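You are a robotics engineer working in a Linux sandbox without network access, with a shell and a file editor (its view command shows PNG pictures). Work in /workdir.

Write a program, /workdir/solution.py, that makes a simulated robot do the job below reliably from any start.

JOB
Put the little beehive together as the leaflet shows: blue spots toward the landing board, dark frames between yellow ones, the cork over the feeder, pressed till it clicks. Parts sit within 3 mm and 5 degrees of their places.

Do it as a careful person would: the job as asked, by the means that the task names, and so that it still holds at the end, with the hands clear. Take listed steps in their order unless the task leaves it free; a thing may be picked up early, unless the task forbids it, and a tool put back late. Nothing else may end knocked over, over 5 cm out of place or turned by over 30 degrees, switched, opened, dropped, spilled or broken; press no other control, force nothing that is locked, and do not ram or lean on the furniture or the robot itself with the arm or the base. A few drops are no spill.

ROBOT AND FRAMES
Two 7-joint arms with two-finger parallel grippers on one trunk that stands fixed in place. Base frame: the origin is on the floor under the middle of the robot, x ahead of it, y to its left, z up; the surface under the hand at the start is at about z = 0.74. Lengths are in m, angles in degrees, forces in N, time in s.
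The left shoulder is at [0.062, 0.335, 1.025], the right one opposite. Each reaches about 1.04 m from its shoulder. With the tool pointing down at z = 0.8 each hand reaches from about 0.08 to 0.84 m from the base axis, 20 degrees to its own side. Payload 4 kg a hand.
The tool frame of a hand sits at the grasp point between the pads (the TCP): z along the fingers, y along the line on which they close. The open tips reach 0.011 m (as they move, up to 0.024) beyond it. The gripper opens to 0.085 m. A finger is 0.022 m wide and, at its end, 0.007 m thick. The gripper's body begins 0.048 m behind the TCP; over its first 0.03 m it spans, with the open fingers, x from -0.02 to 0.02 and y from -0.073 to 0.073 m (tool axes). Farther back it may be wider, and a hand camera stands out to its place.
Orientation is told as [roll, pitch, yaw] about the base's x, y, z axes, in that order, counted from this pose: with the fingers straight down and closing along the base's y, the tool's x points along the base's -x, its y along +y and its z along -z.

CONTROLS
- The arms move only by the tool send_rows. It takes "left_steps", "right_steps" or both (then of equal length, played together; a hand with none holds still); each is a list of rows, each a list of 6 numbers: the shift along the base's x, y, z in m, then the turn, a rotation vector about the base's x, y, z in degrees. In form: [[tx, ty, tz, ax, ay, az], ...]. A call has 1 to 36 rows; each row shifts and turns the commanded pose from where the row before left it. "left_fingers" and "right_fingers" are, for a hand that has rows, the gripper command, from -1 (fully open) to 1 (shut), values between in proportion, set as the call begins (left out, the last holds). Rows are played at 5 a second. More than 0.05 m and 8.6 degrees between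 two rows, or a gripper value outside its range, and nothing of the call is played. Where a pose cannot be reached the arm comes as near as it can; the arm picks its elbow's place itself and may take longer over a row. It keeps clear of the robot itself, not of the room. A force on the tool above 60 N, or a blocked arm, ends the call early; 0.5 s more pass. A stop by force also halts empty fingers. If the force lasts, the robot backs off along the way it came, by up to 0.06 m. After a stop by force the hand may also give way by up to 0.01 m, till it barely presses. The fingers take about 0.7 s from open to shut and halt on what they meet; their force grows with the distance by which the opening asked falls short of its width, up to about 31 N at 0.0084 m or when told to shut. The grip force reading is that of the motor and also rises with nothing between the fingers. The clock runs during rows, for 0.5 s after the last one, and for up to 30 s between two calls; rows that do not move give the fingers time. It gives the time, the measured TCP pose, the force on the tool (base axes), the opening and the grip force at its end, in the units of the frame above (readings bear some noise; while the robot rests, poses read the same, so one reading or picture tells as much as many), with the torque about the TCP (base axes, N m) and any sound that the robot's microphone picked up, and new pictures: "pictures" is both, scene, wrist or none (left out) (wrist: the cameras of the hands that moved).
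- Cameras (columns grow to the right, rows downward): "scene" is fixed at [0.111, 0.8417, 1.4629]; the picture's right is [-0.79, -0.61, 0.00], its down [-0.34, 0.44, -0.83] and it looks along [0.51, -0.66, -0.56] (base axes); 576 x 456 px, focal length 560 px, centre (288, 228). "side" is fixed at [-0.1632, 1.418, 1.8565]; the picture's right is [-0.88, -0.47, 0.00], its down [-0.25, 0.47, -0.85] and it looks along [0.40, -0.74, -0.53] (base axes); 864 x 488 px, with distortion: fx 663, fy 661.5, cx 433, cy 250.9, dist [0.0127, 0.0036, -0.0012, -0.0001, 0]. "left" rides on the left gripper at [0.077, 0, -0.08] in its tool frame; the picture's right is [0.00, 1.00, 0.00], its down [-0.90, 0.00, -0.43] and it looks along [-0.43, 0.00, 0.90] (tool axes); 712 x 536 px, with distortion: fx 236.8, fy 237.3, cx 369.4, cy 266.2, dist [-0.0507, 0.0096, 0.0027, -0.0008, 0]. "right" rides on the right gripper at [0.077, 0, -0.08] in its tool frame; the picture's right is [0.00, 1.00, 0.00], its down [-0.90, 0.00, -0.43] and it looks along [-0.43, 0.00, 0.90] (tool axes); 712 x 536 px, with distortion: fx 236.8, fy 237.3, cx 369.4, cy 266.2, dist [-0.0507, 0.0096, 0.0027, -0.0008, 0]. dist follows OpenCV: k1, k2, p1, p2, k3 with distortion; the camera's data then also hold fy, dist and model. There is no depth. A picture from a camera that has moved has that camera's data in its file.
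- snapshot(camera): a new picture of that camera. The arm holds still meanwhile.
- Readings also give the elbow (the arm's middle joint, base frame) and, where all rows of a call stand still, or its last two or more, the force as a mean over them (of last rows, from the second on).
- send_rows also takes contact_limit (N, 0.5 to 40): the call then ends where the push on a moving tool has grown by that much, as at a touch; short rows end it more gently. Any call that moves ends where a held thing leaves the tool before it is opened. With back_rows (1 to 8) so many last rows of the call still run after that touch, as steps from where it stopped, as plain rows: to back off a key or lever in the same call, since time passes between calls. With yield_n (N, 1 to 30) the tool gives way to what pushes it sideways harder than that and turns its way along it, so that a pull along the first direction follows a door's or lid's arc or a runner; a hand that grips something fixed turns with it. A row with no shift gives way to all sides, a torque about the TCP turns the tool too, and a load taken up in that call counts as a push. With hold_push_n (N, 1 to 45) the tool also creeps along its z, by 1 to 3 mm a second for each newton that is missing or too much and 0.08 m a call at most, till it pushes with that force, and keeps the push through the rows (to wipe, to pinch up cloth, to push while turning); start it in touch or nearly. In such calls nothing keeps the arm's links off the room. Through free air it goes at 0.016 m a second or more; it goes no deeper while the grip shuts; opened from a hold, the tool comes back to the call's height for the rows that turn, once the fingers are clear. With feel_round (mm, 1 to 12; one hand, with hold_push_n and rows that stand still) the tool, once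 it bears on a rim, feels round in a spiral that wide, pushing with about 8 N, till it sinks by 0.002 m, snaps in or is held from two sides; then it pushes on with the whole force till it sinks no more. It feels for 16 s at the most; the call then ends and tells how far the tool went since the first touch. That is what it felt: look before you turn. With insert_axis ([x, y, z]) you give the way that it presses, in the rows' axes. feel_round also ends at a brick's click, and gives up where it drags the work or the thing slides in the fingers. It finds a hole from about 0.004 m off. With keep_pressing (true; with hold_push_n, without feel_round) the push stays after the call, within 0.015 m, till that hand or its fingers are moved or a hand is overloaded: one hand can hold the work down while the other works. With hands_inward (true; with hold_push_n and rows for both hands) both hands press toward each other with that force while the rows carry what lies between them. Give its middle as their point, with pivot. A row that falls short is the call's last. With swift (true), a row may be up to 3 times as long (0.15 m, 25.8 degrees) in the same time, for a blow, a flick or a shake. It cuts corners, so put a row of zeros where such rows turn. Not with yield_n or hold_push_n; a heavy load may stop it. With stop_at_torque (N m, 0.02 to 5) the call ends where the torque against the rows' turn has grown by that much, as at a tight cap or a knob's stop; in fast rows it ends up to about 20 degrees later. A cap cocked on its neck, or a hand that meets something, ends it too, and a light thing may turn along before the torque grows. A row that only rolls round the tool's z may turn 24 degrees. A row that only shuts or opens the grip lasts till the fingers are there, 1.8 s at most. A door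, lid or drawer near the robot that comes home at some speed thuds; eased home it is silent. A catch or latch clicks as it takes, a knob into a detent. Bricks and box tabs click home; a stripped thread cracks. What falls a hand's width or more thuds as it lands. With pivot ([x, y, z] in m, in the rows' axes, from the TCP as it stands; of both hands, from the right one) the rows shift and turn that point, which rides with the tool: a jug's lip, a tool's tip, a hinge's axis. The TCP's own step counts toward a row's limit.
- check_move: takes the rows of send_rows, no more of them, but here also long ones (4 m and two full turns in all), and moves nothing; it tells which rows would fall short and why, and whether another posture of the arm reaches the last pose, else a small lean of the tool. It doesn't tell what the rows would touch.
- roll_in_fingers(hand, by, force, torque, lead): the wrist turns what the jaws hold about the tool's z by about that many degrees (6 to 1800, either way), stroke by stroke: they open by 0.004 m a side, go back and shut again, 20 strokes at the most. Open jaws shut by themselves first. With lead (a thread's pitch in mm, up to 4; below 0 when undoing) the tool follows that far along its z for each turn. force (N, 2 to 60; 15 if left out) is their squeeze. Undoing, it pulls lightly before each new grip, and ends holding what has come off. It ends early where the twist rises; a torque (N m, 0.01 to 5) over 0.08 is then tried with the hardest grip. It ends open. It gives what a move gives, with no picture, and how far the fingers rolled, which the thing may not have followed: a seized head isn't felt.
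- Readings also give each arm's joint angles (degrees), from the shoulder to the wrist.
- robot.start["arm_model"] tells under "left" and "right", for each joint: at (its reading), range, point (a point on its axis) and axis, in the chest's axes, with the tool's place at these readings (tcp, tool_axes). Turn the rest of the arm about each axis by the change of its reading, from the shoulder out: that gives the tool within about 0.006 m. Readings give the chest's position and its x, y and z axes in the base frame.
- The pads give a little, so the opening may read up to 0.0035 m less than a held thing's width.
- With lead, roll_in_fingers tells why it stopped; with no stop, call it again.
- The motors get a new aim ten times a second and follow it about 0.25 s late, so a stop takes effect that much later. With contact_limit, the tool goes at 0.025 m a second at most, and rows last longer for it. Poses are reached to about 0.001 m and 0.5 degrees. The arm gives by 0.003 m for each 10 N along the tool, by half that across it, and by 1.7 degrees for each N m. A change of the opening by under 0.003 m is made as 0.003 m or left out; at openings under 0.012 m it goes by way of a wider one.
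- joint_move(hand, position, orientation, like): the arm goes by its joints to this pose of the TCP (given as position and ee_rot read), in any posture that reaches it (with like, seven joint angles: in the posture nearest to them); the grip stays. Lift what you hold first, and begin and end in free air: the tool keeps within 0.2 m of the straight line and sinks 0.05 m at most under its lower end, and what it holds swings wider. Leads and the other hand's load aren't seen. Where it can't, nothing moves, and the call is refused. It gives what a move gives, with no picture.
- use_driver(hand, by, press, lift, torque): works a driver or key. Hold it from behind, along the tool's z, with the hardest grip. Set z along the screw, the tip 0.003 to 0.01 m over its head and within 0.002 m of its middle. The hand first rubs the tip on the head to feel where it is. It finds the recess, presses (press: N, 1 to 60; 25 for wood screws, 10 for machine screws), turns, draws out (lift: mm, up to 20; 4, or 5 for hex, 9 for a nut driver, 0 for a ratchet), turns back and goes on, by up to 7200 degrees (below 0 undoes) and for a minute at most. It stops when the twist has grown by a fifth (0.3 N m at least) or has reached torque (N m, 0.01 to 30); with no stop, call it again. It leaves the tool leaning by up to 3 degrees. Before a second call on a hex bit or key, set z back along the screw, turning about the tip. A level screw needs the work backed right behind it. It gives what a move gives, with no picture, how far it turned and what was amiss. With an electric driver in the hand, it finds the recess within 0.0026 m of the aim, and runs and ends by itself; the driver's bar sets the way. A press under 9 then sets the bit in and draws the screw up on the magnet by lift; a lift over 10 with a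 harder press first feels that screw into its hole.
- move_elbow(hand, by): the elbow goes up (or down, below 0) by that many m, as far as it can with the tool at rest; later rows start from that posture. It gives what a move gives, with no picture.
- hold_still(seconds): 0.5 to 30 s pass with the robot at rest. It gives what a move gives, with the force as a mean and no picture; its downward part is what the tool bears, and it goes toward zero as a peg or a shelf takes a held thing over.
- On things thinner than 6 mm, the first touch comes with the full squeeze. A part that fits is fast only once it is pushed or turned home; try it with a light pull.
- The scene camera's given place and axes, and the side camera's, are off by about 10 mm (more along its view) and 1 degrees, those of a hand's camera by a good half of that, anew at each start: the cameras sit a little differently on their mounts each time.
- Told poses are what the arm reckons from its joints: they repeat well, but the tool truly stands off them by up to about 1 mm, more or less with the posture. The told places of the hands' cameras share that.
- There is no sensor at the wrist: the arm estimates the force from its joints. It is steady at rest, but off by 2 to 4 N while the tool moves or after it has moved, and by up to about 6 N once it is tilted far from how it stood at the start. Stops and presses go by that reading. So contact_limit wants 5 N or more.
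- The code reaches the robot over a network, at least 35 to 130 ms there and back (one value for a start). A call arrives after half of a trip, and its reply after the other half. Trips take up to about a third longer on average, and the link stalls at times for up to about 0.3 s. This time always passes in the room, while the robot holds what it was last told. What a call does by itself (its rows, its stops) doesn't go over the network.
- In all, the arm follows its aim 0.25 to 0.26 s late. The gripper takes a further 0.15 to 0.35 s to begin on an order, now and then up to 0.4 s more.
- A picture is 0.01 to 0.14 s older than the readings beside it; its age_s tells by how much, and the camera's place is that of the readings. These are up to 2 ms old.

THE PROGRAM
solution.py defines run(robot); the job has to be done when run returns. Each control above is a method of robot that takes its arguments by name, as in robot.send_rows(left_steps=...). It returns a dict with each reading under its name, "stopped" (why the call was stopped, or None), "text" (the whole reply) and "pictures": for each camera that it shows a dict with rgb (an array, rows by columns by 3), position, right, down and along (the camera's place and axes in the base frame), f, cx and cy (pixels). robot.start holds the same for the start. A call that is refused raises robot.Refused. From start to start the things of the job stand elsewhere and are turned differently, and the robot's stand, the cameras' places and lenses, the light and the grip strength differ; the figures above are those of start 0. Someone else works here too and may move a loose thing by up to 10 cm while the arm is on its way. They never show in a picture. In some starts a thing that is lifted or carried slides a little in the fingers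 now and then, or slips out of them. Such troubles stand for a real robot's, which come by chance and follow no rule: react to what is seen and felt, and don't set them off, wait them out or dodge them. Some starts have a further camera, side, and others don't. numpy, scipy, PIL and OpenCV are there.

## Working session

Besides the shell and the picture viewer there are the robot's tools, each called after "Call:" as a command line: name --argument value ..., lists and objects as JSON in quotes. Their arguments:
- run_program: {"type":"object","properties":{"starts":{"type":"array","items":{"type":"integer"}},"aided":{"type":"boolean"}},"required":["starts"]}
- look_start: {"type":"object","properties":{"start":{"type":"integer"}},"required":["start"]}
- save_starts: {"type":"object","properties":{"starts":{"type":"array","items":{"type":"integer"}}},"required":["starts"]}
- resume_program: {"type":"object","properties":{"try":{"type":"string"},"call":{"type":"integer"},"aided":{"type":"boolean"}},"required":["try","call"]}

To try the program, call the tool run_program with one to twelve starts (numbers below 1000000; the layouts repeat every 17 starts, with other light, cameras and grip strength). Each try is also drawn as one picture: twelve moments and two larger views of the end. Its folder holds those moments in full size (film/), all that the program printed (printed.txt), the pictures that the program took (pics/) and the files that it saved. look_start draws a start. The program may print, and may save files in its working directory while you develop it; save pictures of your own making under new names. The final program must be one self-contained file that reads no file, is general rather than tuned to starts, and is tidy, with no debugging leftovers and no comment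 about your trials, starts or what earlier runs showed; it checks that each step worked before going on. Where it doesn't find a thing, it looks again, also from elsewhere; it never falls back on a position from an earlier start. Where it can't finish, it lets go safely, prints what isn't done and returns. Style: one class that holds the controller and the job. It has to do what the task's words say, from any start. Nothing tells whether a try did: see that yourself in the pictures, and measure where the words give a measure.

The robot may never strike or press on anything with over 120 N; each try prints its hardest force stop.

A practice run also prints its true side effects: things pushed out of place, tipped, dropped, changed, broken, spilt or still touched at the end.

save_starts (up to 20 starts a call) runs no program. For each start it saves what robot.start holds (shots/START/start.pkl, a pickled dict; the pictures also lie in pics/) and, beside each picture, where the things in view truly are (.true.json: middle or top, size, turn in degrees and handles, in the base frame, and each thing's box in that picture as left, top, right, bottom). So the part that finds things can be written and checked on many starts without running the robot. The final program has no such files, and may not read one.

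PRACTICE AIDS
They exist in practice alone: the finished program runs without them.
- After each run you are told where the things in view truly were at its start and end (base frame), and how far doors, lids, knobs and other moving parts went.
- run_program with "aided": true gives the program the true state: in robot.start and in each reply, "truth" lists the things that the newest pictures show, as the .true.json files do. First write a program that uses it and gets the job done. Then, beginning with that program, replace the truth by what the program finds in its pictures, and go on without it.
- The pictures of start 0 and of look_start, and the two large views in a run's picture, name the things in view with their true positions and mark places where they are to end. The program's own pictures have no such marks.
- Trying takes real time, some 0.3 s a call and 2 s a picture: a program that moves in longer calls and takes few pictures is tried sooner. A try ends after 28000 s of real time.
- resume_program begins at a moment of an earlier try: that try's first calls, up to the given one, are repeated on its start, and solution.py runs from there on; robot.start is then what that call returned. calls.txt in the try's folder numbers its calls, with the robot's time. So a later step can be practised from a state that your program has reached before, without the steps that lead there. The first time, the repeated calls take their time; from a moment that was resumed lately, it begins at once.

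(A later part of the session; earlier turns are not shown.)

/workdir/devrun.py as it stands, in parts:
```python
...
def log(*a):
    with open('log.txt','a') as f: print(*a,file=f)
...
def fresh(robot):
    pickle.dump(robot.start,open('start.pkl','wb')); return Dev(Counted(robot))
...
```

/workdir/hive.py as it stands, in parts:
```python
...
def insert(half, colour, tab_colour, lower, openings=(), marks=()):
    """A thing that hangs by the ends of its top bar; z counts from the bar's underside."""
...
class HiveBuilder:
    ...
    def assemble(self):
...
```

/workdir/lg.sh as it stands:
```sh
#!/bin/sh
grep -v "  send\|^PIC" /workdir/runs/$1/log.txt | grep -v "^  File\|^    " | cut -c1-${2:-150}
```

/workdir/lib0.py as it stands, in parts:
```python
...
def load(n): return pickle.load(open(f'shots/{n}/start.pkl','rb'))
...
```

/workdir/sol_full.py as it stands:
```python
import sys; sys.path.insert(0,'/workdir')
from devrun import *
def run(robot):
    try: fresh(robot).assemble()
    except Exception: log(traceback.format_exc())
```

```bash
cd /workdir && cat src/f_room.py src/h_job.py src/z_tail.py
```

```text
    # Making room

    def distances(self, taken):
        """A map of how far it is to the nearest of the marked cells."""
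        return cv2.distanceTransform((~taken).astype(np.uint8), cv2.DIST_L2, 5) * MAP_CELL

    def best_site(self):
        """Where to build: the floor's pose, the parts that are in the way, and the ground that it takes."""
        floor = self.poses['floor']
        moves = grid(*[np.arange(-8, 9) * 0.015] * 2, (0, -10, 10, -20, 20, -28, 28, -45, 45))
        stays = ~moves.any(1)

        def placed(points, share):
            turns = np.exp(1j * np.radians(numbers_of(floor)[5] + share * moves[:, 2:]))
            flat = (floor[:2, 3] + share * moves[:, :2]) @ [[1], [1j]] + turns * (points[:, :2] @ [1, 1j])
            return np.dstack([flat.real, flat.imag])

        sweep = cells(np.hstack([placed(self.footprint('floor'), share) for share in (0.35, 0.7, 1)]))
        runway = cells(placed(self.footprint('slide') + STEPS[0].entry, 1))
        margins = np.where(stays, 5 * MM, 16 * MM)

        def blocked(taken, by_slide=False):
            distances = self.distances(taken)
            now = distances[cells(carry(floor, self.footprint('floor')))].min()
            swept = ~stays & (distances[sweep].min(1) < np.minimum(margins, max(now - 3 * MM, MM)))
            return swept if by_slide else swept | (distances[runway].min(1) < margins)

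        blockers = {name: blocked(self.part_heights([name]) > 0, name == 'slide') for name in LOOSE_PARTS[1:]}
        ends = placed(np.array([(-0.075, 0), (0.075, 0)]), 1)
        reach = np.min([np.linalg.norm(ends - SHOULDERS[hand][:2], axis=2) for hand in HANDS], axis=0).max(1)
        costs = (2 * ~stays + np.hypot(*moves[:, :2].T) / 0.04 + abs(moves[:, 2]) / 12 + 3 * sum(blockers.values())
                 + (np.maximum(reach - 0.62, 0) / 0.025) ** 2)
        costs[blocked(~self.bare_table | (self.part_heights(['rack']) > 0))] = np.inf
        best = costs.argmin()
        if np.isinf(costs[best]):
            raise Trouble('there is no room for the slide to go in')
        reserved = np.zeros(MAP_SIZE, bool)
        for rows, columns in (sweep, runway):
            reserved[rows[best], columns[best]] = True
        return Record(pose=shifted(floor @ pose_of(yaw=moves[best, 2]), [*moves[best, :2], 0]), stays=stays[best],
                      blockers=[name for name in blockers if blockers[name][best]], reserved=reserved)

    def drag_floor(self, goal):
        """Press on the floor and draw it to a pose. Small circles on the way let it follow a turn."""
        hand, grip = self.aim_for('floor', self.passage('floor', goal))
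        self.reach_for('floor', hand, grip)
        self.feel(hand, raised(self.hand_pose(hand), -5 * MM))
        start = self.poses['floor'] @ grip.at
        way, turn = (goal @ grip.at - start)[:2, 3], wrapped(numbers_of(goal)[5] - numbers_of(self.poses['floor'])[5])
        count = np.arange(33)
        radii = min(abs(turn), 10) * MM * np.minimum(1, np.minimum(count, count[::-1]) / 3)
        path = np.outer(count / 32, way) + radii[:, None] * np.c_[np.cos(count * np.pi / 4), np.sin(count * np.pi / 4)]
        rows = [[x, y, 0, 0, 0, 1.12 * turn / 32] for x, y in np.diff(path, axis=0).tolist()]
        self.send(hand, [STILL] * 3 + rows, hold_push_n=11)
        self.move(hand, raised(self.hand_pose(hand), HOVER), 0.012)
        self.poses['floor'] = goal
        self.observe(hand, 'floor', raised(self.hand_pose(hand), 0.07))

    def make_room(self):
        """Clear the way by which the slide comes in, and bring the floor well within reach."""
        for _ in range(8):
            site = self.best_site()
            if site.blockers:
                name = site.blockers[0]
                end = site.pose @ inverse(self.poses['floor']) @ self.passage(name, raised(self.poses['floor'], 0.12))
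                stopover = self.stopover(name, end, site.reserved)
                if np.isinf(stopover.cost):
                    raise Trouble(f'there is no other place for the {name}')
                self.set_aside(name, stopover.place)
            elif not site.stays:
                self.drag_floor(site.pose)
            else:
                return

    # The job

    def way_in(self, step):
        return self.passage(step.name, self.poses[step.base] @ step.place, step.entry)

    def misfit(self, step, pose):
        """The distance and the angle by which a pose is off a step's place."""
        place = self.poses[step.base] @ step.place
        distance, angle = min((apart(pose, place @ pose_of(yaw=turn)) for turn in shape_of(step.name).turns),
                              key=lambda offs: offs[1])
        return distance, tilt(pose) / 2 if step.name == 'cork' else angle

    def fetch(self, step):
        """Take a step's part, by way of a stopover where no one grip does for the whole way."""
        name, end = step.name, self.way_in(step)
        direct = self.plan(name, self.way_out(name), end).cost
        if direct > 7:
            stopover = self.stopover(name, end)
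            if stopover.cost + 4 < direct:
                self.set_aside(name, stopover.place)
            elif np.isinf(direct):
                self.set_upright(name)
                self.settle(step)
        self.take(name, self.way_in(step))

    def line_up(self, step):
        """Bring the held part to where it goes in. Returns its place."""
        hand, turn = self.load.hand, self.easiest(self.way_in(step))
        self.observe(hand, step.base, self.holding_at(self.way_in(step)[2] @ turn))
        hover = self.holding_at(self.way_in(step)[2] @ turn)
        if apart(self.hand_pose(hand), hover)[0] > 8 * MM:
            self.go(hand, hover)
            self.look(hand, step.base)
        place, entry, _ = self.way_in(step) @ turn
        self.move(hand, self.holding_at(entry), 0.012)
        return place

    def push_in(self, step, place):
        """Push the held slide into its slot; a short way first, to see that it does not push the floor along."""
        hand, entry, floor = self.load.hand, self.hand_pose(self.load.hand), self.poses['floor']
        self.feel(hand, self.holding_at(place @ pose_of(0, -0.105, 2.5 * MM)), 12)
        self.look(hand, 'floor')
        if apart(floor, self.poses['floor'])[0] < 8 * MM:
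            place = self.poses['floor'] @ step.place
            self.feel(hand, self.holding_at(place @ pose_of(0, 2 * MM, 1.5 * MM)), 12, 3 * MM)
        if apart(self.poses[step.name], place)[0] > 6 * MM:
            self.move(hand, entry, 0.008)
            raise Trouble('the slide does not go in')

    def seat(self, step, place):
        """Lower the held part onto its place."""
        hand, entry = self.load.hand, self.hand_pose(self.load.hand)
        if self.lower(place) > 8 * MM:
            self.move(hand, entry, 0.008)
            raise Trouble(f'the {step.name} does not sink home')

    def press_cork(self):
        """Press the cork with shut fingers until it clicks. Returns the hand that did."""
        top = carry(self.poses['cork'], np.array([0, 0, shape_of('cork').boxes[:, 2].max()]))
        options = []
        for hand, yaw, lean in product(HANDS, range(0, 360, 30), (0, 8, 16)):
            at = backed(pose_of(*top, 0, lean, yaw), tip_depth(0))
            distance, angle = apart(self.hand_pose(hand), at)
            options.append((strain(hand, raised(at, HOVER))[0] + lean / 6 + 2 * distance + angle / 200, hand, at))
        _, hand, at = min(options, key=lambda option: option[0])
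        self.go(hand, raised(at, HOVER), 0)
        self.feel(hand, raised(at, -2 * MM))
        for force in (26, 34, 42):
            if 'snap' not in self.heard:
                self.send(hand, [STILL] * 7, hold_push_n=force, insert_axis=[0, 0, -1])
        self.move(hand, raised(at, HOVER), 0.012)
        if 'snap' not in self.heard:
            raise Trouble('the cork does not click', 'cork')
        return hand

    def check(self, hand, step):
        """Measure a part that was just left against what it was put on: from two sides, and in doubt from a third."""
        name, pictures = step.name, []
        for at in self.vantages(hand, [name] if name in HIDING_PARTS else [name, step.base], self.hand_pose(hand), self.gap(hand)):
            self.go(hand, at)
            pictures.append(self.photograph(hand))
            self.keep_track(pictures[-1], name)
            self.poses[name] = nearest_turn(name, self.poses[step.base] @ step.place, self.poses[name])
            if len(pictures) > 1:
                fit = self.compare(pictures, name, SEATED)
                allowed = 3 * MM if self.measure_base(pictures, step.base) else 4 * MM if name in HIDING_PARTS else 0
                distance, angle = self.misfit(step, fit.pose)
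                self.note(name, fit, distance, angle, allowed)
                if fit.grade > 0.5 and distance < allowed and angle < 4:
                    self.poses[name] = level(fit.pose, (self.poses[step.base] @ step.place)[2, 3])
                    return
        raise Trouble(f'the {name} is not in its place', name)

    def note(self, *a):
        pass

    def is_home(self, step):
        distance, angle = self.misfit(step, self.poses[step.name])
        return not self.load and distance < (5.5 if step.name == 'cork' else 3) * MM and angle < 4

    def install(self, step):
        if not self.is_home(step):
            if not self.load:
                if step.name == 'slide':
                    self.make_room()
                self.fetch(step)
            hand, place = self.load.hand, self.line_up(step)
            self.heard = ''
            (self.push_in if step.name == 'slide' else self.seat)(step, place)
            self.release(place)
            if step.name != 'cork':
                self.check(hand, step)
        if step.name == 'cork':
            self.check(self.press_cork(), step)
        self.hive.append(step.name)

    def settle(self, step):
        """Find the parts that have strayed, and set them upright."""
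        for _ in range(6):
            if not self.strays:
                return
            name = self.strays[0]
            if name in self.hive:
                self.find_hive()
            else:
                self.locate(name)
            if tilt(self.poses[name]) < 3 or (name == step.name and self.is_home(step)):
                self.poses[name] = level(self.poses[name], self.poses[name][2, 3])
                self.strays.remove(name)
            else:
                self.set_upright(name)
        raise Trouble(f'the {self.strays[0]} does not come upright')

    def find_hive(self):
        name = self.anchor()
        pictures = self.ring(self.poses[name][:3, 3], self.table + 0.35, 0.08, 4)
        fits = [fit for picture in pictures
                for fit in self.search(picture, name, self.poses[name][:3, 3], (0.25, 0.25), SOUGHT)[:1]]
        if not fits:
            raise Trouble('the hive is not where it was')
        pose = max(fits, key=lambda fit: fit.grade * fit.seen).pose
        self.relocate(name, nearest_turn(name, level(pose, self.poses[name][2, 3]), self.poses[name]))

    def draw_back(self):
        """Lift the hands that are low."""
        for hand in HANDS:
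            if self.hand_pose(hand)[2, 3] < 1.0:
                self.follow(hand, self.line_to(hand, raised(self.hand_pose(hand), 0.05), 0.012))

    def attempt(self, step):
        """Do a step. After trouble, take stock and do it anew; a part that is still held gets one more try as it is."""
        held_before = None
        for troubles in range(MOST_TROUBLES + 1):
            try:
                if troubles:
                    self.draw_back()
                if self.load and (self.load is held_before or self.strays or self.load.name != step.name):
                    self.put_back()
                held_before = self.load
                self.settle(step)
                return self.install(step)
            except (Trouble, self.robot.Refused) as trouble:
                print(trouble)
                if getattr(trouble, 'part', None) not in (None, *self.strays):
                    self.strays.insert(0, trouble.part)
        raise Trouble(f'the {step.name} cannot be put in its place')

    def clear_away(self):
        """Let go of what is held, and take the hands out of the way."""
        for _ in range(3):
            try:
                if self.load:
                    self.put_back()
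                for hand in HANDS:
                    self.park(hand)
                return
            except (Trouble, self.robot.Refused):
                self.draw_back()

    def assemble(self):
        try:
            self.survey()
            for step in STEPS:
                self.attempt(step)
        except (Trouble, self.robot.Refused) as trouble:
            print(f'{trouble}; not done:', ', '.join(step.name for step in STEPS if step.name not in self.hive))
        self.clear_away()


def run(robot):
    HiveBuilder(robot).assemble()
```

```bash
cd /workdir && cat src/g_lost.py
```

```text
    # Finding a part that fell

    def edge_cloud(self, pictures):
        """Points in space on the edges that a ring of pictures agree on. The pictures are from one height."""
        focus, slopes = 237, np.arange(-170, 171) / 237
        rays, size = grid(slopes, slopes, [-1]), (len(slopes), len(slopes))
        views = []
        for picture in pictures:
            points = picture.eye[:3, 3] + rays
            flat = np.log(sample(picture.image, project(picture, points)[0].reshape(*size, 2)) + 25)
            flat = cv2.transform(flat, np.array([(0.3, 0.4, 0.3), (2, -2, 0), (0.6, 0.6, -1.2)]))
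            slants = [cv2.Sobel(flat, cv2.CV_32F, *order) / 8 for order in ((1, 0), (0, 1))]
            edges = cv2.Canny(*(np.int16(1000 * slant) for slant in slants), 25, 42, L2gradient=True) > 0
            edges &= self.in_view(picture, points, {}).reshape(size)
            views.append(Record(eye=picture.eye[:3, 3], layers=[0.4 * flat, *slants], edges=np.nonzero(edges)))
        clouds = []
        for view in views:
            nearness = np.arange(1 / (view.eye[2] - self.table + 0.012), 1 / 0.11, 0.03, dtype=np.float32)
            own = [layer[view.edges][:, None] for layer in view.layers]
            pixels = np.float32(view.edges[::-1]).T[:, None]
            costs = 0
            for other in views:
                seen_at = pixels + np.outer(nearness, np.float32(view.eye - other.eye)[1::-1] * focus)
                off = sum(cv2.absdiff(sample(layer, seen_at), np.repeat(value, len(nearness), 1))
                          for layer, value in zip(other.layers, own)) @ np.ones(3, np.float32)
                costs += np.minimum(off / (abs(own[1]) + abs(own[2])).sum(2), 1) / (len(views) - 1)
            best = costs.argmin(1)
            rival = np.where(abs(np.arange(len(nearness)) - best[:, None]) > 5, costs, 1).min(1)
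            sure = (costs.min(1) < np.minimum(0.75, rival - 0.07)) & (best > 0)
            clouds.append((view.eye + rays.reshape(*size, 3)[view.edges] / nearness[best, None])[sure])
        points = np.concatenate(clouds)
        witnesses = sum(KDTree(cloud).query(points, distance_upper_bound=2 * MM)[0] < 1 for cloud in clouds)
        return points[witnesses >= 3]

    def within_parts(self, points, margin):
        """Which points are in the table or in one of the known parts?"""
        within = points[:, 2] < self.table + margin
        for name, pose in self.poses.items():
            near = np.linalg.norm(points - pose[:3, 3], axis=1) < 0.2
            within[near] |= inside(carry(inverse(pose), points[near]), shape_of(name).boxes, margin).any(1)
        return within

    def cloud_guesses(self, name, cloud):
        """Poses that lay many of a part's edges on the points of a cloud, and few into other things."""
        random, cell, middle = self.random, 2.5 * MM, shape_of(name).middle
        edges = np.float32(random.permutation(shape_of(name).all_edges.points) - middle)
        corner = cloud.min(0) - 0.04
        size = ((cloud.max(0) + 0.04 - corner) / cell).astype(int)
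        empty = np.ones(size, bool)
        empty[tuple(np.round((cloud - corner) / cell).astype(int).T)] = False
        distances = distance_transform_edt(empty, cell).ravel()
        taken = np.concatenate([self.within_parts(corner + cell * grid([k], *map(np.arange, size[1:])), -2.5 * MM)
                                for k in range(size[0])])

        def scores(turns, places, points, field):
            placed = np.float32(turns.as_matrix() / cell) @ points.T + np.float32((places - corner) / cell + 0.5)[..., None]
            return field[np.ravel_multi_index(placed.astype(int).transpose(1, 0, 2), size, 'clip')].mean(1)

        found = []
        field = np.exp(-(distances / (7 * MM)) ** 2) - taken
        for _ in range(40):
            turns = Rotation.random(20000, random)
            places = random.choice(cloud, len(turns)) - turns.apply(random.choice(edges, len(turns)))
            best = np.argsort(-scores(turns, places, edges[:70], field))[:40]
            found.append((turns[best], places[best]))
        turns, places = Rotation.concatenate([turn for turn, _ in found]), np.concatenate([place for _, place in found])
        for stride in np.geomspace(7 * MM, 0.8 * MM, 12):
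            field = np.exp(-(distances / (stride + 1.5 * MM)) ** 2) - taken
            score = scores(turns, places, edges[:250], field)
            for _ in range(14):
                steps = random.normal(size=(len(turns), 6)) * (random.random((len(turns), 6)) < 0.4) * stride
                new_turns = turns * Rotation.from_rotvec(steps[:, 3:] / edges.std() / 2)
                new_places = places + turns.apply(steps[:, :3])
                new_score = scores(new_turns, new_places, edges[:250], field)
                better = new_score > score
                if better.any():
                    turns[better], places[better], score[better] = new_turns[better], new_places[better], new_score[better]
        guesses = []
        for k in np.argsort(-score):
            pose = nudge(np.r_[places[k], turns[k].as_rotvec()]) @ pose_of(*-middle)
            offs = (apart(other, nearest_turn(name, pose, other)) for other in guesses)
            if all(distance > 5 * MM or angle > 16 for distance, angle in offs):
                guesses.append(pose)
                if len(guesses) == 40:
                    break
        return guesses

    def fallen_fits(self, pictures, name, guesses):
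        """Fits of a part that may lie any way up, the most convincing first."""
        fits = [self.refine(pictures, name, guess, guess @ pose_of(*shape_of(name).middle), FALLEN) for guess in guesses]
        return sorted(fits, key=lambda fit: (0.45 - fit.met) * fit.seen)

    def ring(self, spot, lowest, radius, count):
        """Pictures of a spot from a level circle above it."""
        ground, bulk = self.ground(margin=BERTH) + BERTH, hand_shell(FULL_OPENING)
        around = spot + grid(*[np.linspace(-0.1, 0.1, 5)] * 2, [0])
        offsets = [radius * np.array([np.cos(angle), np.sin(angle), 0]) for angle in np.arange(count) * 2 * np.pi / count]
        options = []
        for hand, yaw, inward, rise in product(HANDS, range(0, 360, 20), (0, 0.05, 0.1, 0.15), (0, 0.035, 0.07)):
            way = SHOULDERS[hand][:2] - spot[:2]
            eye = np.r_[spot[:2] + inward * way / np.linalg.norm(way), lowest + rise]
            at = shifted(pose_of(yaw=yaw), eye - (pose_of(yaw=yaw) @ self.mounts[hand])[:3, 3])
            poses = [shifted(at, offset) for offset in offsets]
            cost = strain(hand, poses).max() / 2 + (inward + rise) / 0.03 + apart(self.hand_pose(hand), at)[0]
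            if np.isfinite(cost) and self.clear(poses, bulk, ground):
                options.append((cost - 4 * self.would_see(hand, at, FULL_OPENING, around).mean(), hand, poses))
        _, hand, poses = min(options, key=lambda option: option[0], default=(0, None, []))
        pictures = []
        for at in poses:
            self.go(hand, at, FULL_OPENING)
            pictures.append(self.photograph(hand))
        return pictures

    def comb(self, name, spot, last):
        """Look for a part around a spot, and then closely at what may be it. Returns its pose, if it is there."""
        near = np.linalg.norm(grid(*map(np.arange, MAP_SIZE)) - np.ravel(cells(spot)), axis=1) < 0.15 / MAP_CELL
        tallest = self.part_heights(self.poses).ravel()[near].max()
        pictures = self.ring(np.r_[spot[:2], self.table + tallest], self.table + max(tallest + 0.225, 0.28), 0.055, 8)
        if not pictures:
            return None
        for picture in pictures[::3]:
            self.keep_track(picture)
        self.measure_base(pictures[::2], self.anchor())
        cloud = self.edge_cloud(pictures)
        cloud = cloud[~self.within_parts(cloud, 4.5 * MM) & self.bare_table[cells(cloud)]]
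        for _ in range(3):
            guesses = self.cloud_guesses(name, cloud) if len(cloud) > 30 else []
            fits = self.fallen_fits(pictures[::3], name, guesses + [last])
            if fits[0].met > 0.5 and fits[0].seen > 0.15:
                top = carry(fits[0].pose, shape_of(name).shell)[:, 2].max()
                close = self.ring(carry(fits[0].pose, shape_of(name).middle), top + 0.15, 0.06, 4) + pictures[::4]
                shaken = [fits[0].pose @ nudge(self.random.normal(size=6) * spread(3, 3, 3, 4, 4, 4)) for _ in range(8)]
                fits = self.fallen_fits(close, name, [fit.pose for fit in fits[:6]] + shaken)
                best = self.fallen_fits(close, name, [fit.pose for fit in fits[:2]])[0]
                self.note_fit(name, best)
                if best.met > 0.5:
                    return self.facing(name, best.pose, last, pictures)
            if not guesses:
                return None
            cloud = cloud[~inside(carry(inverse(guesses[0]), cloud), shape_of(name).boxes, 0.012).any(1)]
        return None

    def note_fit(self, *a):
        pass

    def facing(self, name, pose, last, pictures):
        """A pose that edges alone gave, turned as it should be about the part's own axis."""
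        if name == 'cork' and tilt(pose) > 4:
            return pose @ pose_of(yaw=np.degrees(np.arctan2(pose[2, 1], pose[2, 0])))
        pose = nearest_turn(name, pose, last)
        if name == 'body' and sum(self.blue_end(picture, pose) for picture in pictures) < -1.5:
            return pose @ pose_of(yaw=180)
        return pose

    def locate(self, name):
        """Find a part that is not where it should be, however it lies."""
        last = self.poses.pop(name)
        try:
            for distance, bearing in SEARCH_SPOTS:
                spot = carry(pose_of(*carry(last, shape_of(name).middle), yaw=bearing), np.array([distance, 0, 0]))
                pose = self.comb(name, spot, last) if distance == 0 or self.bare_table[cells(spot)] else None
                if pose is not None:
                    last = pose
                    return
        finally:
            self.poses[name] = last
        raise Trouble(f'the {name} is nowhere to be seen', name)

    # Setting a part upright again

    def resting_places(self, name):
        """Poses in which a part may be left, and the cost of each. Those on its side are steps toward the upright."""
        model, small = shape_of(name), name == 'cork' or name in INSERTS
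        spots = next(filter(None, (self.free_places(name, margin * (1 + 1.5 * small)) for margin in (0.025, 0.015, 0.008))), [])
        spots = sorted(spots, key=lambda spot: apart(spot, self.poses[name])[0] + 0.3 * self.random.random())[:70]
        slant = 90 if small else 45
        postures = [np.eye(4)] + [pose_of(**{axis: angle}) for axis in ('roll', 'pitch') for angle in (-slant, slant)]
        places, costs = [], []
        for spot, posture_ in product(spots, postures):
            place = spot @ pose_of(yaw=self.random.choice(model.turns)) @ posture_
            place = shifted(place, spot[:3, 3] - carry(place, model.middle))
            place = raised(place, self.table - carry(place, model.shell)[:, 2].min())
            if tilt(place) < 1:
                cost = 8 * (name == 'excluder')
            else:
                hands = [place @ pose_of(*model.middle, 0, 45, yaw) @ pose_of(yaw=flip)
                         for yaw in range(0, 360, 90) for flip in (0, 180)]
                cost = 14 + min(strain(hand, [at for at in hands if tilt(at) < 50]).min() for hand in HANDS)
            places.append(place)
            costs.append(cost + apart(spot, self.poses[name])[0] / 0.2)
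        for slot, turn in product(self.rack_vacancies(name) if name in INSERTS else [], model.turns):
            places.append(slot @ pose_of(yaw=turn))
            costs.append(1 + apart(slot, self.poses[name])[0] / 0.2)
        return np.array(places), np.array(costs)

    def best_rest(self, name, grips, costs):
        """The best hand, grip and resting place for a part, given the cost of each hand and grip so far."""
        places, place_costs = self.resting_places(name)
        if len(places) and len(grips):
            costs = costs + place_costs[:, None, None] + self.strains(grips, np.array([[place, raised(place, 0.08)] for place in places]))
            for k, grip in enumerate(grips):
                corners = np.concatenate([carry(grip.at, grid(*box)) for box in hand_boxes(grip.width + PLAY)])
                costs[(places[:, 2, :3] @ corners.T).min(1) + places[:, 2, 3] < self.table + MM, :, k] = np.inf
            for _ in range(60):
                place, hand, grip = np.unravel_index(costs.argmin(), costs.shape)
                if np.isinf(costs[place, hand, grip]):
                    break
                if np.isfinite(self.costs(name, [grips[grip]], self.passage(name, places[place]), False)[hand, 0]):
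                    return HANDS[hand], grips[grip], places[place]
                costs[place, :, grip] = np.inf
                costs[place] += 0.5
        raise Trouble(f'there is no way to put the {name} down', None if self.load else name)

    def put_back(self):
        """Leave the held part wherever that can be done."""
        name = self.load.name
        place = self.best_rest(name, [self.held_grip()], [[0 if hand == self.load.hand else np.inf] for hand in HANDS])[2]
        self.leave(name, place)

    def leave(self, name, place):
        self.put_down(place)
        self.strays = [other for other in self.strays if other != name] + [name] * int(tilt(place) > 1)

    def set_upright(self, name):
        """Take a part that lies askew, and leave it upright or at least nearer to that."""
        pose = self.poses[name]
        grips = [grip for grip in grips_of(name) if tilt(pose @ grip.at) < 62] + spare_grips(name, pose)
        costs = self.costs(name, grips, self.way_out(name), True) if grips else np.zeros((2, 0))
        costs += [grip.cost + self.random.random() + (tilt(pose @ grip.at) / 45) ** 2 for grip in grips]
        ranks = costs.min(0) + [np.clip(tilt(grip.at) - 45, 0, 30) / 4 for grip in grips]
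        kept = [k for k in np.argsort(ranks)[:150] if np.isfinite(ranks[k])]
        hand, grip, place = self.best_rest(name, [grips[k] for k in kept], costs[:, kept])
        self.go(hand, backed(pose @ grip.at, HOVER), grip.opening)
        self.lift(name, hand, grip)
        self.leave(name, place)
```

```bash
cd /workdir && cp sol_full.py solution.py && ls runs | tail -8 && df -h /workdir | tail -1
```

```text
022_start31
022_start33
022_start37
022_start42
023_start29
023_start30
023_start31
023_start37
/dev/vda        252G  3.9G   78G   5% /
```

Call:
run_program --starts '[37,33,31]' --aided true

```text
start 37: the program ran to its end; ended at 706 s after 296 calls; force stops 0; side effects: none; picture: runs/024_start37/film.png
truly, at the start (base frame, m): hive floor middle [0.677, 0.083, 0.756], turned 4.0 degrees; floor slide middle [0.422, 0.097, 0.752], turned -85.0 degrees; hive body middle [0.422, 0.408, 0.791], turned -94.0 degrees; honey frame middle [0.42, -0.067, 0.793], turned -90.0 degrees; brood frame middle [0.42, -0.152, 0.793], turned -90.0 degrees; brood frame middle [0.42, -0.277, 0.793], turned -90.0 degrees; honey frame middle [0.42, -0.235, 0.793], turned -90.0 degrees; queen excluder middle [0.42, -0.193, 0.794], turned -90.0 degrees; hive feeder middle [0.42, -0.109, 0.794], turned -90.0 degrees; inner cover middle [0.696, -0.123, 0.755], turned 29.0 degrees; hive roof middle [0.648, 0.32, 0.778], turned -86.0 degrees; feed cork middle [0.534, -0.295, 0.752], turned -50.0 degrees
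truly, at the end (base frame, m): hive floor middle [0.564, 0.097, 0.756], turned 3.0 degrees; floor slide middle [0.583, 0.073, 0.757], turned 3.0 degrees; hive body middle [0.582, 0.098, 0.818], turned 3.0 degrees; honey frame middle [0.603, 0.098, 0.818], turned -177.0 degrees; brood frame middle [0.54, 0.095, 0.818], turned -176.0 degrees; brood frame middle [0.572, 0.098, 0.818], turned -177.0 degrees; honey frame middle [0.507, 0.093, 0.818], turned 3.0 degrees; queen excluder middle [0.628, 0.1, 0.819], turned -177.0 degrees; hive feeder middle [0.654, 0.103, 0.819], turned -176.0 degrees; inner cover middle [0.581, 0.098, 0.879], turned 3.0 degrees; hive roof middle [0.581, 0.097, 0.9], turned 3.0 degrees; feed cork middle [0.653, 0.102, 0.882], turned -97.0 degrees

start 33: the program ran to its end; ended at 654 s after 272 calls; force stops 0; side effects: none; picture: runs/024_start33/film.png
truly, at the start (base frame, m): hive floor middle [0.672, 0.175, 0.756], turned 2.0 degrees; floor slide middle [0.368, 0.184, 0.752], turned 141.0 degrees; hive body middle [0.348, 0.462, 0.791], turned 91.0 degrees; honey frame middle [0.37, 0.033, 0.793], turned -90.0 degrees; brood frame middle [0.37, -0.052, 0.793], turned -90.0 degrees; brood frame middle [0.37, -0.177, 0.793], turned -90.0 degrees; honey frame middle [0.37, -0.135, 0.793], turned -90.0 degrees; queen excluder middle [0.37, -0.093, 0.794], turned -90.0 degrees; hive feeder middle [0.37, -0.009, 0.794], turned -90.0 degrees; inner cover middle [0.696, -0.045, 0.755], turned 57.0 degrees; hive roof middle [0.55, 0.452, 0.778], turned 110.0 degrees; feed cork middle [0.524, -0.106, 0.752], turned -108.0 degrees; leaflet middle [0.818, 0.517, 0.873], turned -96.0 degrees
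truly, at the end (base frame, m): hive floor middle [0.622, 0.207, 0.756], turned 5.0 degrees; floor slide middle [0.642, 0.183, 0.757], turned 5.0 degrees; hive body middle [0.64, 0.208, 0.818], turned 5.0 degrees; honey frame middle [0.661, 0.211, 0.818], turned -175.0 degrees; brood frame middle [0.63, 0.206, 0.818], turned -175.0 degrees; brood frame middle [0.598, 0.205, 0.818], turned -175.0 degrees; honey frame middle [0.567, 0.202, 0.818], turned -175.0 degrees; queen excluder middle [0.686, 0.213, 0.819], turned -175.0 degrees; hive feeder middle [0.712, 0.214, 0.819], turned -175.0 degrees; inner cover middle [0.64, 0.207, 0.879], turned 5.0 degrees; hive roof middle [0.639, 0.207, 0.9], turned -175.0 degrees; feed cork middle [0.711, 0.213, 0.882], turned -93.0 degrees; copper boiler middle [0.41, -0.84, 0.775], turned -90.0 degrees; copper column middle [0.55, -0.785, 0.765], turned -90.0 degrees

start 31: the program ran to its end; ended at 614 s after 245 calls; force stops 0; side effects: none; picture: runs/024_start31/film.png
truly, at the start (base frame, m): hive floor middle [0.633, 0.159, 0.756], turned -93.0 degrees; floor slide middle [0.454, 0.143, 0.752], turned -93.0 degrees; hive body middle [0.437, 0.366, 0.791], turned 95.0 degrees; honey frame middle [0.42, -0.017, 0.793], turned -90.0 degrees; brood frame middle [0.42, -0.102, 0.793], turned -90.0 degrees; brood frame middle [0.42, -0.227, 0.793], turned -90.0 degrees; honey frame middle [0.42, -0.185, 0.793], turned -90.0 degrees; queen excluder middle [0.42, -0.143, 0.794], turned -90.0 degrees; hive feeder middle [0.42, -0.059, 0.794], turned -90.0 degrees; inner cover middle [0.647, -0.113, 0.755], turned -69.0 degrees; hive roof middle [0.653, 0.462, 0.778], turned -68.0 degrees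; feed cork middle [0.511, -0.26, 0.752], turned 174.0 degrees
truly, at the end (base frame, m): hive floor middle [0.635, 0.16, 0.756], turned -93.0 degrees; floor slide middle [0.61, 0.142, 0.757], turned -93.0 degrees; hive body middle [0.633, 0.142, 0.818], turned -93.0 degrees; honey frame middle [0.633, 0.12, 0.818], turned -93.0 degrees; brood frame middle [0.634, 0.152, 0.818], turned -93.0 degrees; brood frame middle [0.635, 0.184, 0.818], turned -93.0 degrees; honey frame middle [0.636, 0.216, 0.818], turned -93.0 degrees; queen excluder middle [0.63, 0.095, 0.819], turned -93.0 degrees; hive feeder middle [0.629, 0.07, 0.819], turned -93.0 degrees; inner cover middle [0.633, 0.142, 0.879], turned -93.0 degrees; hive roof middle [0.633, 0.142, 0.9], turned -93.0 degrees; feed cork middle [0.629, 0.07, 0.882], turned 91.0 degrees
```

```bash
cd /workdir && for s in 37 33 31; do echo "#### $s"; cat runs/024_start$s/printed.txt | head; ./lg.sh 024_start$s 130 | grep -v "  look\|  held\|LOWER\|== lift" ; done
```

```text
#### 37
missing [] table 0.7397042789814658
=== INSTALL slide  (call 23)
SITE [574.4 99.4 739.7 | 0.0 0.0 4.1] False ['slide', 'cover']
== put_down [660.0 -320.0 739.7 | 0.0 0.0 0.0]
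SITE [574.4 99.4 739.7 | 0.0 0.0 4.1] False ['cover']
== put_down [780.0 -180.0 739.7 | 0.0 0.0 -30.0]
SITE [574.4 99.4 739.7 | 0.0 0.0 4.1] False []
SITE [581.5 96.9 739.7 | 0.0 0.0 2.9] True []
  CHECK slide g 0.83 s 0.45 off 1.0 0.4 allowed 3 err [-0.6 -0.4 -0.1 | -0.3 0.2 0.2]
=== INSTALL body  (call 84)
  CHECK body g 0.95 s 0.98 off 0.5 0.2 allowed 3 err [-1.0 1.0 0.0 | 0.1 0.1 0.4]
=== INSTALL feeder  (call 104)
  CHECK feeder g 0.71 s 0.95 off 0.7 0.6 allowed 3 err [-1.1 0.8 -0.2 | -0.4 0.5 -0.5]
=== INSTALL excluder  (call 128)
  CHECK excluder g 0.91 s 0.91 off 2.1 1.4 allowed 3 err [-0.9 0.7 -1.4 | 0.4 1.3 0.7]
=== INSTALL honey frame 1  (call 147)
  CHECK honey frame 1 g 0.76 s 0.91 off 0.8 0.3 allowed 3 err [-0.4 0.8 0.1 | -0.2 -0.3 0.4]
=== INSTALL honey frame 2  (call 171)
  CHECK honey frame 2 g 0.97 s 0.91 off 1.1 0.2 allowed 3 err [-0.6 0.2 0.2 | -0.1 0.1 0.2]
=== INSTALL brood frame 1  (call 191)
  CHECK brood frame 1 g 0.86 s 0.88 off 1.5 0.4 allowed 3 err [-0.8 0.1 1.0 | 0.3 0.1 -0.4]
=== INSTALL brood frame 2  (call 214)
  CHECK brood frame 2 g 0.82 s 0.94 off 1.0 0.1 allowed 3 err [0.9 -0.3 0.5 | -0.1 -0.0 0.7]
=== INSTALL cover  (call 234)
  CHECK cover g 0.92 s 0.97 off 0.3 0.1 allowed 4 err [0.2 0.2 -0.0 | 0.1 0.1 0.6]
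=== INSTALL cork  (call 253)
  CHECK cork g 0.84 s 0.73 off 0.6 0.5 allowed 3 err [-1.2 0.9 -1.0 | 0.9 0.4 10.6]
=== INSTALL roof  (call 275)
  CHECK roof g 0.80 s 0.96 off 0.5 0.2 allowed 4 err [1.0 -0.5 -0.3 | 0.1 -0.2 0.3]
#### 33
missing [] table 0.7395896546915509
=== INSTALL slide  (call 23)
SITE [630.4 220.2 739.6 | 0.0 0.0 2.3] False ['cover']
== put_down [660.0 -160.0 739.6 | 0.0 0.0 -30.0]
SITE [630.4 220.2 739.6 | 0.0 0.0 2.3] False []
SITE [639.4 207.7 739.6 | 0.0 0.0 5.0] True []
  CHECK slide g 0.86 s 0.55 off 2.0 0.2 allowed 3 err [0.3 0.5 -0.1 | -0.1 -0.1 0.0]
=== INSTALL body  (call 73)
  CHECK body g 0.99 s 1.00 off 1.0 0.2 allowed 3 err [0.4 -0.7 -0.3 | -0.2 -0.1 0.1]
=== INSTALL feeder  (call 92)
  CHECK feeder g 0.72 s 0.92 off 0.6 0.7 allowed 3 err [0.2 0.0 -0.1 | -0.6 0.3 -0.0]
=== INSTALL excluder  (call 112)
  CHECK excluder g 0.79 s 0.91 off 1.2 1.2 allowed 3 err [-0.5 0.0 -0.8 | 0.5 1.1 -0.1]
=== INSTALL honey frame 1  (call 132)
  CHECK honey frame 1 g 0.83 s 0.94 off 0.8 0.6 allowed 3 err [-0.3 0.2 -0.0 | 0.6 0.0 -0.1]
=== INSTALL honey frame 2  (call 151)
  CHECK honey frame 2 g 0.89 s 0.91 off 0.8 0.7 allowed 3 err [0.3 -0.2 -0.8 | -0.6 -0.1 -0.3]
=== INSTALL brood frame 1  (call 170)
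  CHECK brood frame 1 g 0.88 s 0.94 off 2.9 1.5 allowed 3 err [0.1 -0.6 2.5 | -1.4 0.7 -0.2]
=== INSTALL brood frame 2  (call 189)
  CHECK brood frame 2 g 0.86 s 0.91 off 1.1 0.8 allowed 3 err [-0.3 -0.4 -1.0 | -0.7 -0.1 -0.5]
=== INSTALL cover  (call 208)
  CHECK cover g 0.90 s 0.88 off 0.7 0.1 allowed 4 err [0.6 -0.5 -0.2 | 0.0 0.1 -0.2]
=== INSTALL cork  (call 227)
  CHECK cork g 0.81 s 0.75 off 1.1 0.2 allowed 3 err [0.4 -1.0 -0.0 | 0.1 -0.3 7.9]
=== INSTALL roof  (call 251)
  CHECK roof g 0.83 s 0.96 off 1.6 0.3 allowed 4 err [-0.1 0.5 -0.4 | 0.3 -0.0 -0.2]
#### 31
missing [] table 0.7398508000423242
=== INSTALL slide  (call 23)
SITE [631.0 140.6 739.9 | 0.0 0.0 -93.0] True []
  CHECK slide g 0.86 s 0.33 off 0.8 0.9 allowed 3 err [1.4 1.1 -0.2 | -0.6 -0.6 -0.2]
=== INSTALL body  (call 46)
  CHECK body g 0.97 s 0.98 off 0.7 0.3 allowed 4 err [-0.3 -1.3 -0.0 | -0.3 -0.0 -0.1]
=== INSTALL feeder  (call 67)
  CHECK feeder g 0.67 s 0.95 off 1.1 1.4 allowed 3 err [0.4 0.6 0.8 | -0.2 -1.3 -0.1]
=== INSTALL excluder  (call 86)
  CHECK excluder g 0.78 s 0.91 off 1.2 1.6 allowed 3 err [0.0 1.2 -0.4 | 0.4 1.6 -0.1]
=== INSTALL honey frame 1  (call 105)
  CHECK honey frame 1 g 0.78 s 0.94 off 1.0 0.6 allowed 3 err [-0.2 0.8 0.1 | -0.0 0.6 -0.1]
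=== INSTALL honey frame 2  (call 124)
  CHECK honey frame 2 g 0.91 s 0.91 off 0.9 0.7 allowed 3 err [-0.4 1.2 -0.2 | -0.3 -0.6 -0.2]
=== INSTALL brood frame 1  (call 143)
  CHECK brood frame 1 g 0.77 s 0.90 off 0.7 1.0 allowed 3 err [0.0 1.2 0.1 | -0.7 -0.7 -0.2]
=== INSTALL brood frame 2  (call 162)
  CHECK brood frame 2 g 0.83 s 0.91 off 0.5 1.0 allowed 3 err [-0.6 0.5 0.1 | 0.7 0.8 -0.3]
=== INSTALL cover  (call 181)
  CHECK cover g 0.91 s 1.00 off 0.6 0.1 allowed 4 err [-0.6 -0.8 -0.3 | -0.0 -0.1 -0.0]
=== INSTALL cork  (call 201)
  CHECK cork g 0.72 s 0.75 off 0.2 0.3 allowed 3 err [-0.4 -0.7 -0.9 | -0.6 0.0 -4.9]
=== INSTALL roof  (call 225)
  CHECK roof g 0.85 s 0.89 off 0.3 0.5 allowed 4 err [0.4 0.7 -0.1 | 0.5 -0.2 0.0]
```

View /workdir/runs/024_start33/film.png

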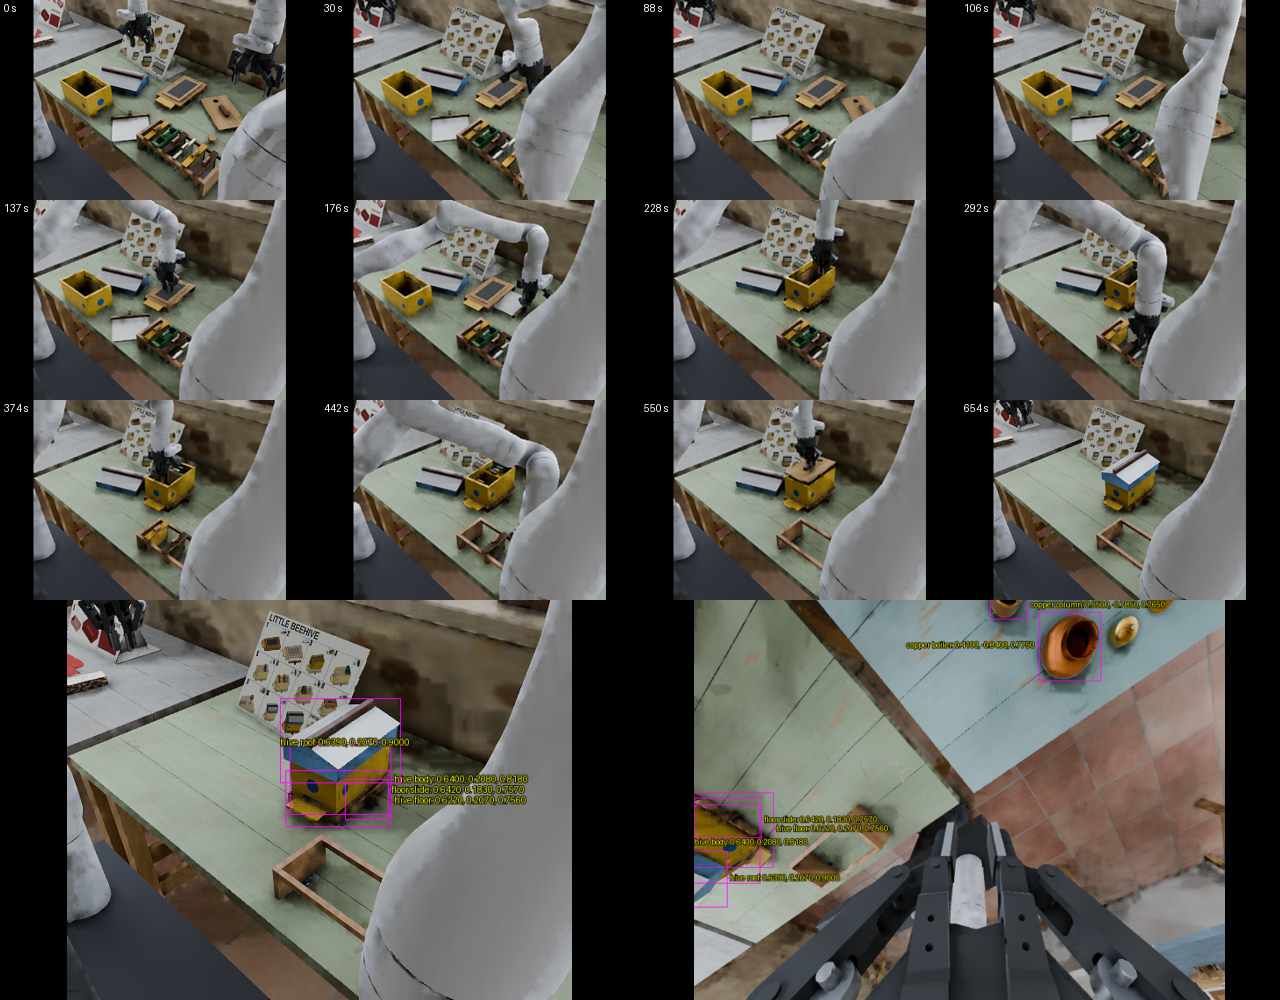

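```bash
cd /workdir && cat > sol_inj.py <<'EOF'
import sys; sys.path.insert(0,'/workdir')
from devrun import *
import json
def run(robot):
    try:
        b=fresh(robot)
        plans=json.load(open('/workdir/inj.json'))
        k=int(open('/workdir/inj_count').read()); open('/workdir/inj_count','w').write(str(k+1))
        b.drops=dict(plans[k%len(plans)]); log('DROPS',b.drops)
        b.assemble()
    except Exception: log(traceback.format_exc())
EOF
cat > inj.json <<'EOF'
[{"feeder":0.5,"honey frame 1":0.5,"cork":0.5},{"slide":0.5,"excluder":0.45,"cover":0.5},{"body":0.5,"brood frame 1":0.6,"roof":0.5}]
EOF
echo 0 > inj_count; cp sol_inj.py solution.py
```

```text
(no output)
```

Call:
run_program --starts '[43,44,45]' --aided true

```text
start 43: the program ran to its end; ended at 747 s after 386 calls; force stops 0; side effects: none; picture: runs/025_start43/film.png
truly, at the start (base frame, m): hive floor middle [0.62, 0.201, 0.756], turned -83.0 degrees; floor slide middle [0.395, 0.185, 0.752], turned -3.0 degrees; hive body middle [0.362, 0.449, 0.791], turned -88.0 degrees; honey frame middle [0.37, 0.033, 0.793], turned -90.0 degrees; brood frame middle [0.37, -0.052, 0.793], turned -90.0 degrees; brood frame middle [0.37, -0.177, 0.793], turned -90.0 degrees; honey frame middle [0.37, -0.135, 0.793], turned -90.0 degrees; queen excluder middle [0.37, -0.093, 0.794], turned -90.0 degrees; hive feeder middle [0.37, -0.009, 0.794], turned -90.0 degrees; inner cover middle [0.562, -0.08, 0.755], turned -94.0 degrees; hive roof middle [0.558, 0.591, 0.778], turned -96.0 degrees; feed cork middle [0.504, -0.262, 0.752], turned 15.0 degrees; leaflet middle [0.829, 0.448, 0.873], turned -92.0 degrees
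truly, at the end (base frame, m): hive floor middle [0.624, 0.225, 0.756], turned -83.0 degrees; floor slide middle [0.603, 0.204, 0.757], turned -82.0 degrees; hive body middle [0.626, 0.206, 0.818], turned -82.0 degrees; honey frame middle [0.37, 0.033, 0.793], turned -90.0 degrees; brood frame middle [0.37, -0.052, 0.793], turned -90.0 degrees; brood frame middle [0.37, -0.177, 0.793], turned -90.0 degrees; honey frame middle [0.37, -0.135, 0.793], turned -90.0 degrees; queen excluder middle [0.517, 0.096, 0.744], turned -133.0 degrees; hive feeder middle [0.636, 0.135, 0.819], turned -82.0 degrees; inner cover middle [0.562, -0.08, 0.755], turned -94.0 degrees; hive roof middle [0.558, 0.591, 0.778], turned -96.0 degrees; feed cork middle [0.504, -0.262, 0.752], turned 15.0 degrees; copper boiler middle [0.41, -0.84, 0.775], turned -90.0 degrees; copper column middle [0.55, -0.785, 0.765], turned -90.0 degrees
injected
the slide left the fingers
injected
there is no way to put the excluder down
there is no way to put the excluder down
there is no way to put the excluder down
there is no way to put the excluder down
there is no way to put the excluder down
there is no way to put the excluder down
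there is no way to put the excluder down
there is no way to put the excluder down
the excluder cannot be put in its place; not done: excluder, honey frame 1, honey frame 2, brood frame 1, brood frame 2, cover, cork, roof

start 44: the program ran to its end; ended at 1236 s after 652 calls; force stops 0; side effects: none; picture: runs/025_start44/film.png
truly, at the start (base frame, m): hive floor middle [0.595, 0.137, 0.756], turned -101.0 degrees; floor slide middle [0.375, 0.15, 0.752], turned -84.0 degrees; hive body middle [0.358, 0.386, 0.791], turned -98.0 degrees; honey frame middle [0.37, -0.067, 0.793], turned -90.0 degrees; brood frame middle [0.37, -0.152, 0.793], turned -90.0 degrees; brood frame middle [0.37, -0.277, 0.793], turned -90.0 degrees; honey frame middle [0.37, -0.235, 0.793], turned -90.0 degrees; queen excluder middle [0.37, -0.193, 0.794], turned -90.0 degrees; hive feeder middle [0.37, -0.109, 0.794], turned -90.0 degrees; inner cover middle [0.75, -0.154, 0.755], turned -8.0 degrees; hive roof middle [0.57, 0.495, 0.778], turned 114.0 degrees; feed cork middle [0.548, -0.202, 0.752], turned -62.0 degrees
truly, at the end (base frame, m): hive floor middle [0.595, 0.119, 0.756], turned -99.0 degrees; floor slide middle [0.568, 0.104, 0.757], turned -100.0 degrees; hive body middle [0.592, 0.101, 0.818], turned 80.0 degrees; honey frame middle [0.37, -0.067, 0.793], turned -90.0 degrees; brood frame middle [0.37, -0.152, 0.793], turned -90.0 degrees; brood frame middle [0.37, -0.277, 0.793], turned -90.0 degrees; honey frame middle [0.37, -0.235, 0.793], turned -90.0 degrees; queen excluder middle [0.37, -0.193, 0.794], turned -90.0 degrees; hive feeder middle [0.381, 0.1, 0.784], turned -30.0 degrees; inner cover middle [0.75, -0.154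, 0.755], turned -8.0 degrees; hive roof middle [0.57, 0.495, 0.778], turned 114.0 degrees; feed cork middle [0.548, -0.202, 0.752], turned -62.0 degrees
injected
the feeder does not sink home
the feeder does not sink home
the feeder does not sink home
the feeder does not sink home
the feeder does not sink home
the feeder does not sink home
the feeder does not sink home
the feeder does not sink home
the feeder does not sink home
the feeder cannot be put in its place; not done: feeder, excluder, honey frame 1, honey frame 2, brood frame 1, brood frame 2, cover, cork, roof

start 45: the program ran to its end; ended at 1135 s after 585 calls; force stops 0; side effects: none; picture: runs/025_start45/film.png
truly, at the start (base frame, m): hive floor middle [0.639, -0.013, 0.756], turned -89.0 degrees; floor slide middle [0.445, 0.031, 0.752], turned 0.0 degrees; hive body middle [0.445, 0.254, 0.791], turned 113.0 degrees; honey frame middle [0.42, -0.167, 0.793], turned -90.0 degrees; brood frame middle [0.42, -0.252, 0.793], turned -90.0 degrees; brood frame middle [0.42, -0.377, 0.793], turned -90.0 degrees; honey frame middle [0.42, -0.335, 0.793], turned -90.0 degrees; queen excluder middle [0.42, -0.293, 0.794], turned -90.0 degrees; hive feeder middle [0.42, -0.209, 0.794], turned -90.0 degrees; inner cover middle [0.732, -0.246, 0.755], turned -180.0 degrees; hive roof middle [0.655, 0.327, 0.778], turned 82.0 degrees; feed cork middle [0.675, -0.409, 0.752], turned 117.0 degrees
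truly, at the end (base frame, m): hive floor middle [0.649, -0.002, 0.756], turned -88.0 degrees; floor slide middle [0.617, -0.022, 0.757], turned -87.0 degrees; hive body middle [0.651, -0.021, 0.818], turned -88.0 degrees; honey frame middle [0.524, -0.108, 0.761], turned 56.0 degrees; brood frame middle [0.42, -0.252, 0.793], turned -90.0 degrees; brood frame middle [0.42, -0.377, 0.793], turned -90.0 degrees; honey frame middle [0.42, -0.335, 0.793], turned -90.0 degrees; queen excluder middle [0.652, -0.066, 0.819], turned -88.0 degrees; hive feeder middle [0.655, -0.093, 0.819], turned -88.0 degrees; inner cover middle [0.732, -0.246, 0.755], turned -180.0 degrees; hive roof middle [0.655, 0.327, 0.778], turned 82.0 degrees; feed cork middle [0.675, -0.409, 0.752], turned 117.0 degrees
the slide is not in its place
there is no grip for the slide
the slide does not go in
injected
injected
there is no way to put the honey frame 1 down
there is no way to put the honey frame 1 down
there is no way to put the honey frame 1 down
there is no way to put the honey frame 1 down
there is no way to put the honey frame 1 down
there is no way to put the honey frame 1 down
there is no way to put the honey frame 1 down
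there is no way to put the honey frame 1 down
the honey frame 1 cannot be put in its place; not done: honey frame 1, honey frame 2, brood frame 1, brood frame 2, cover, cork, roof
```

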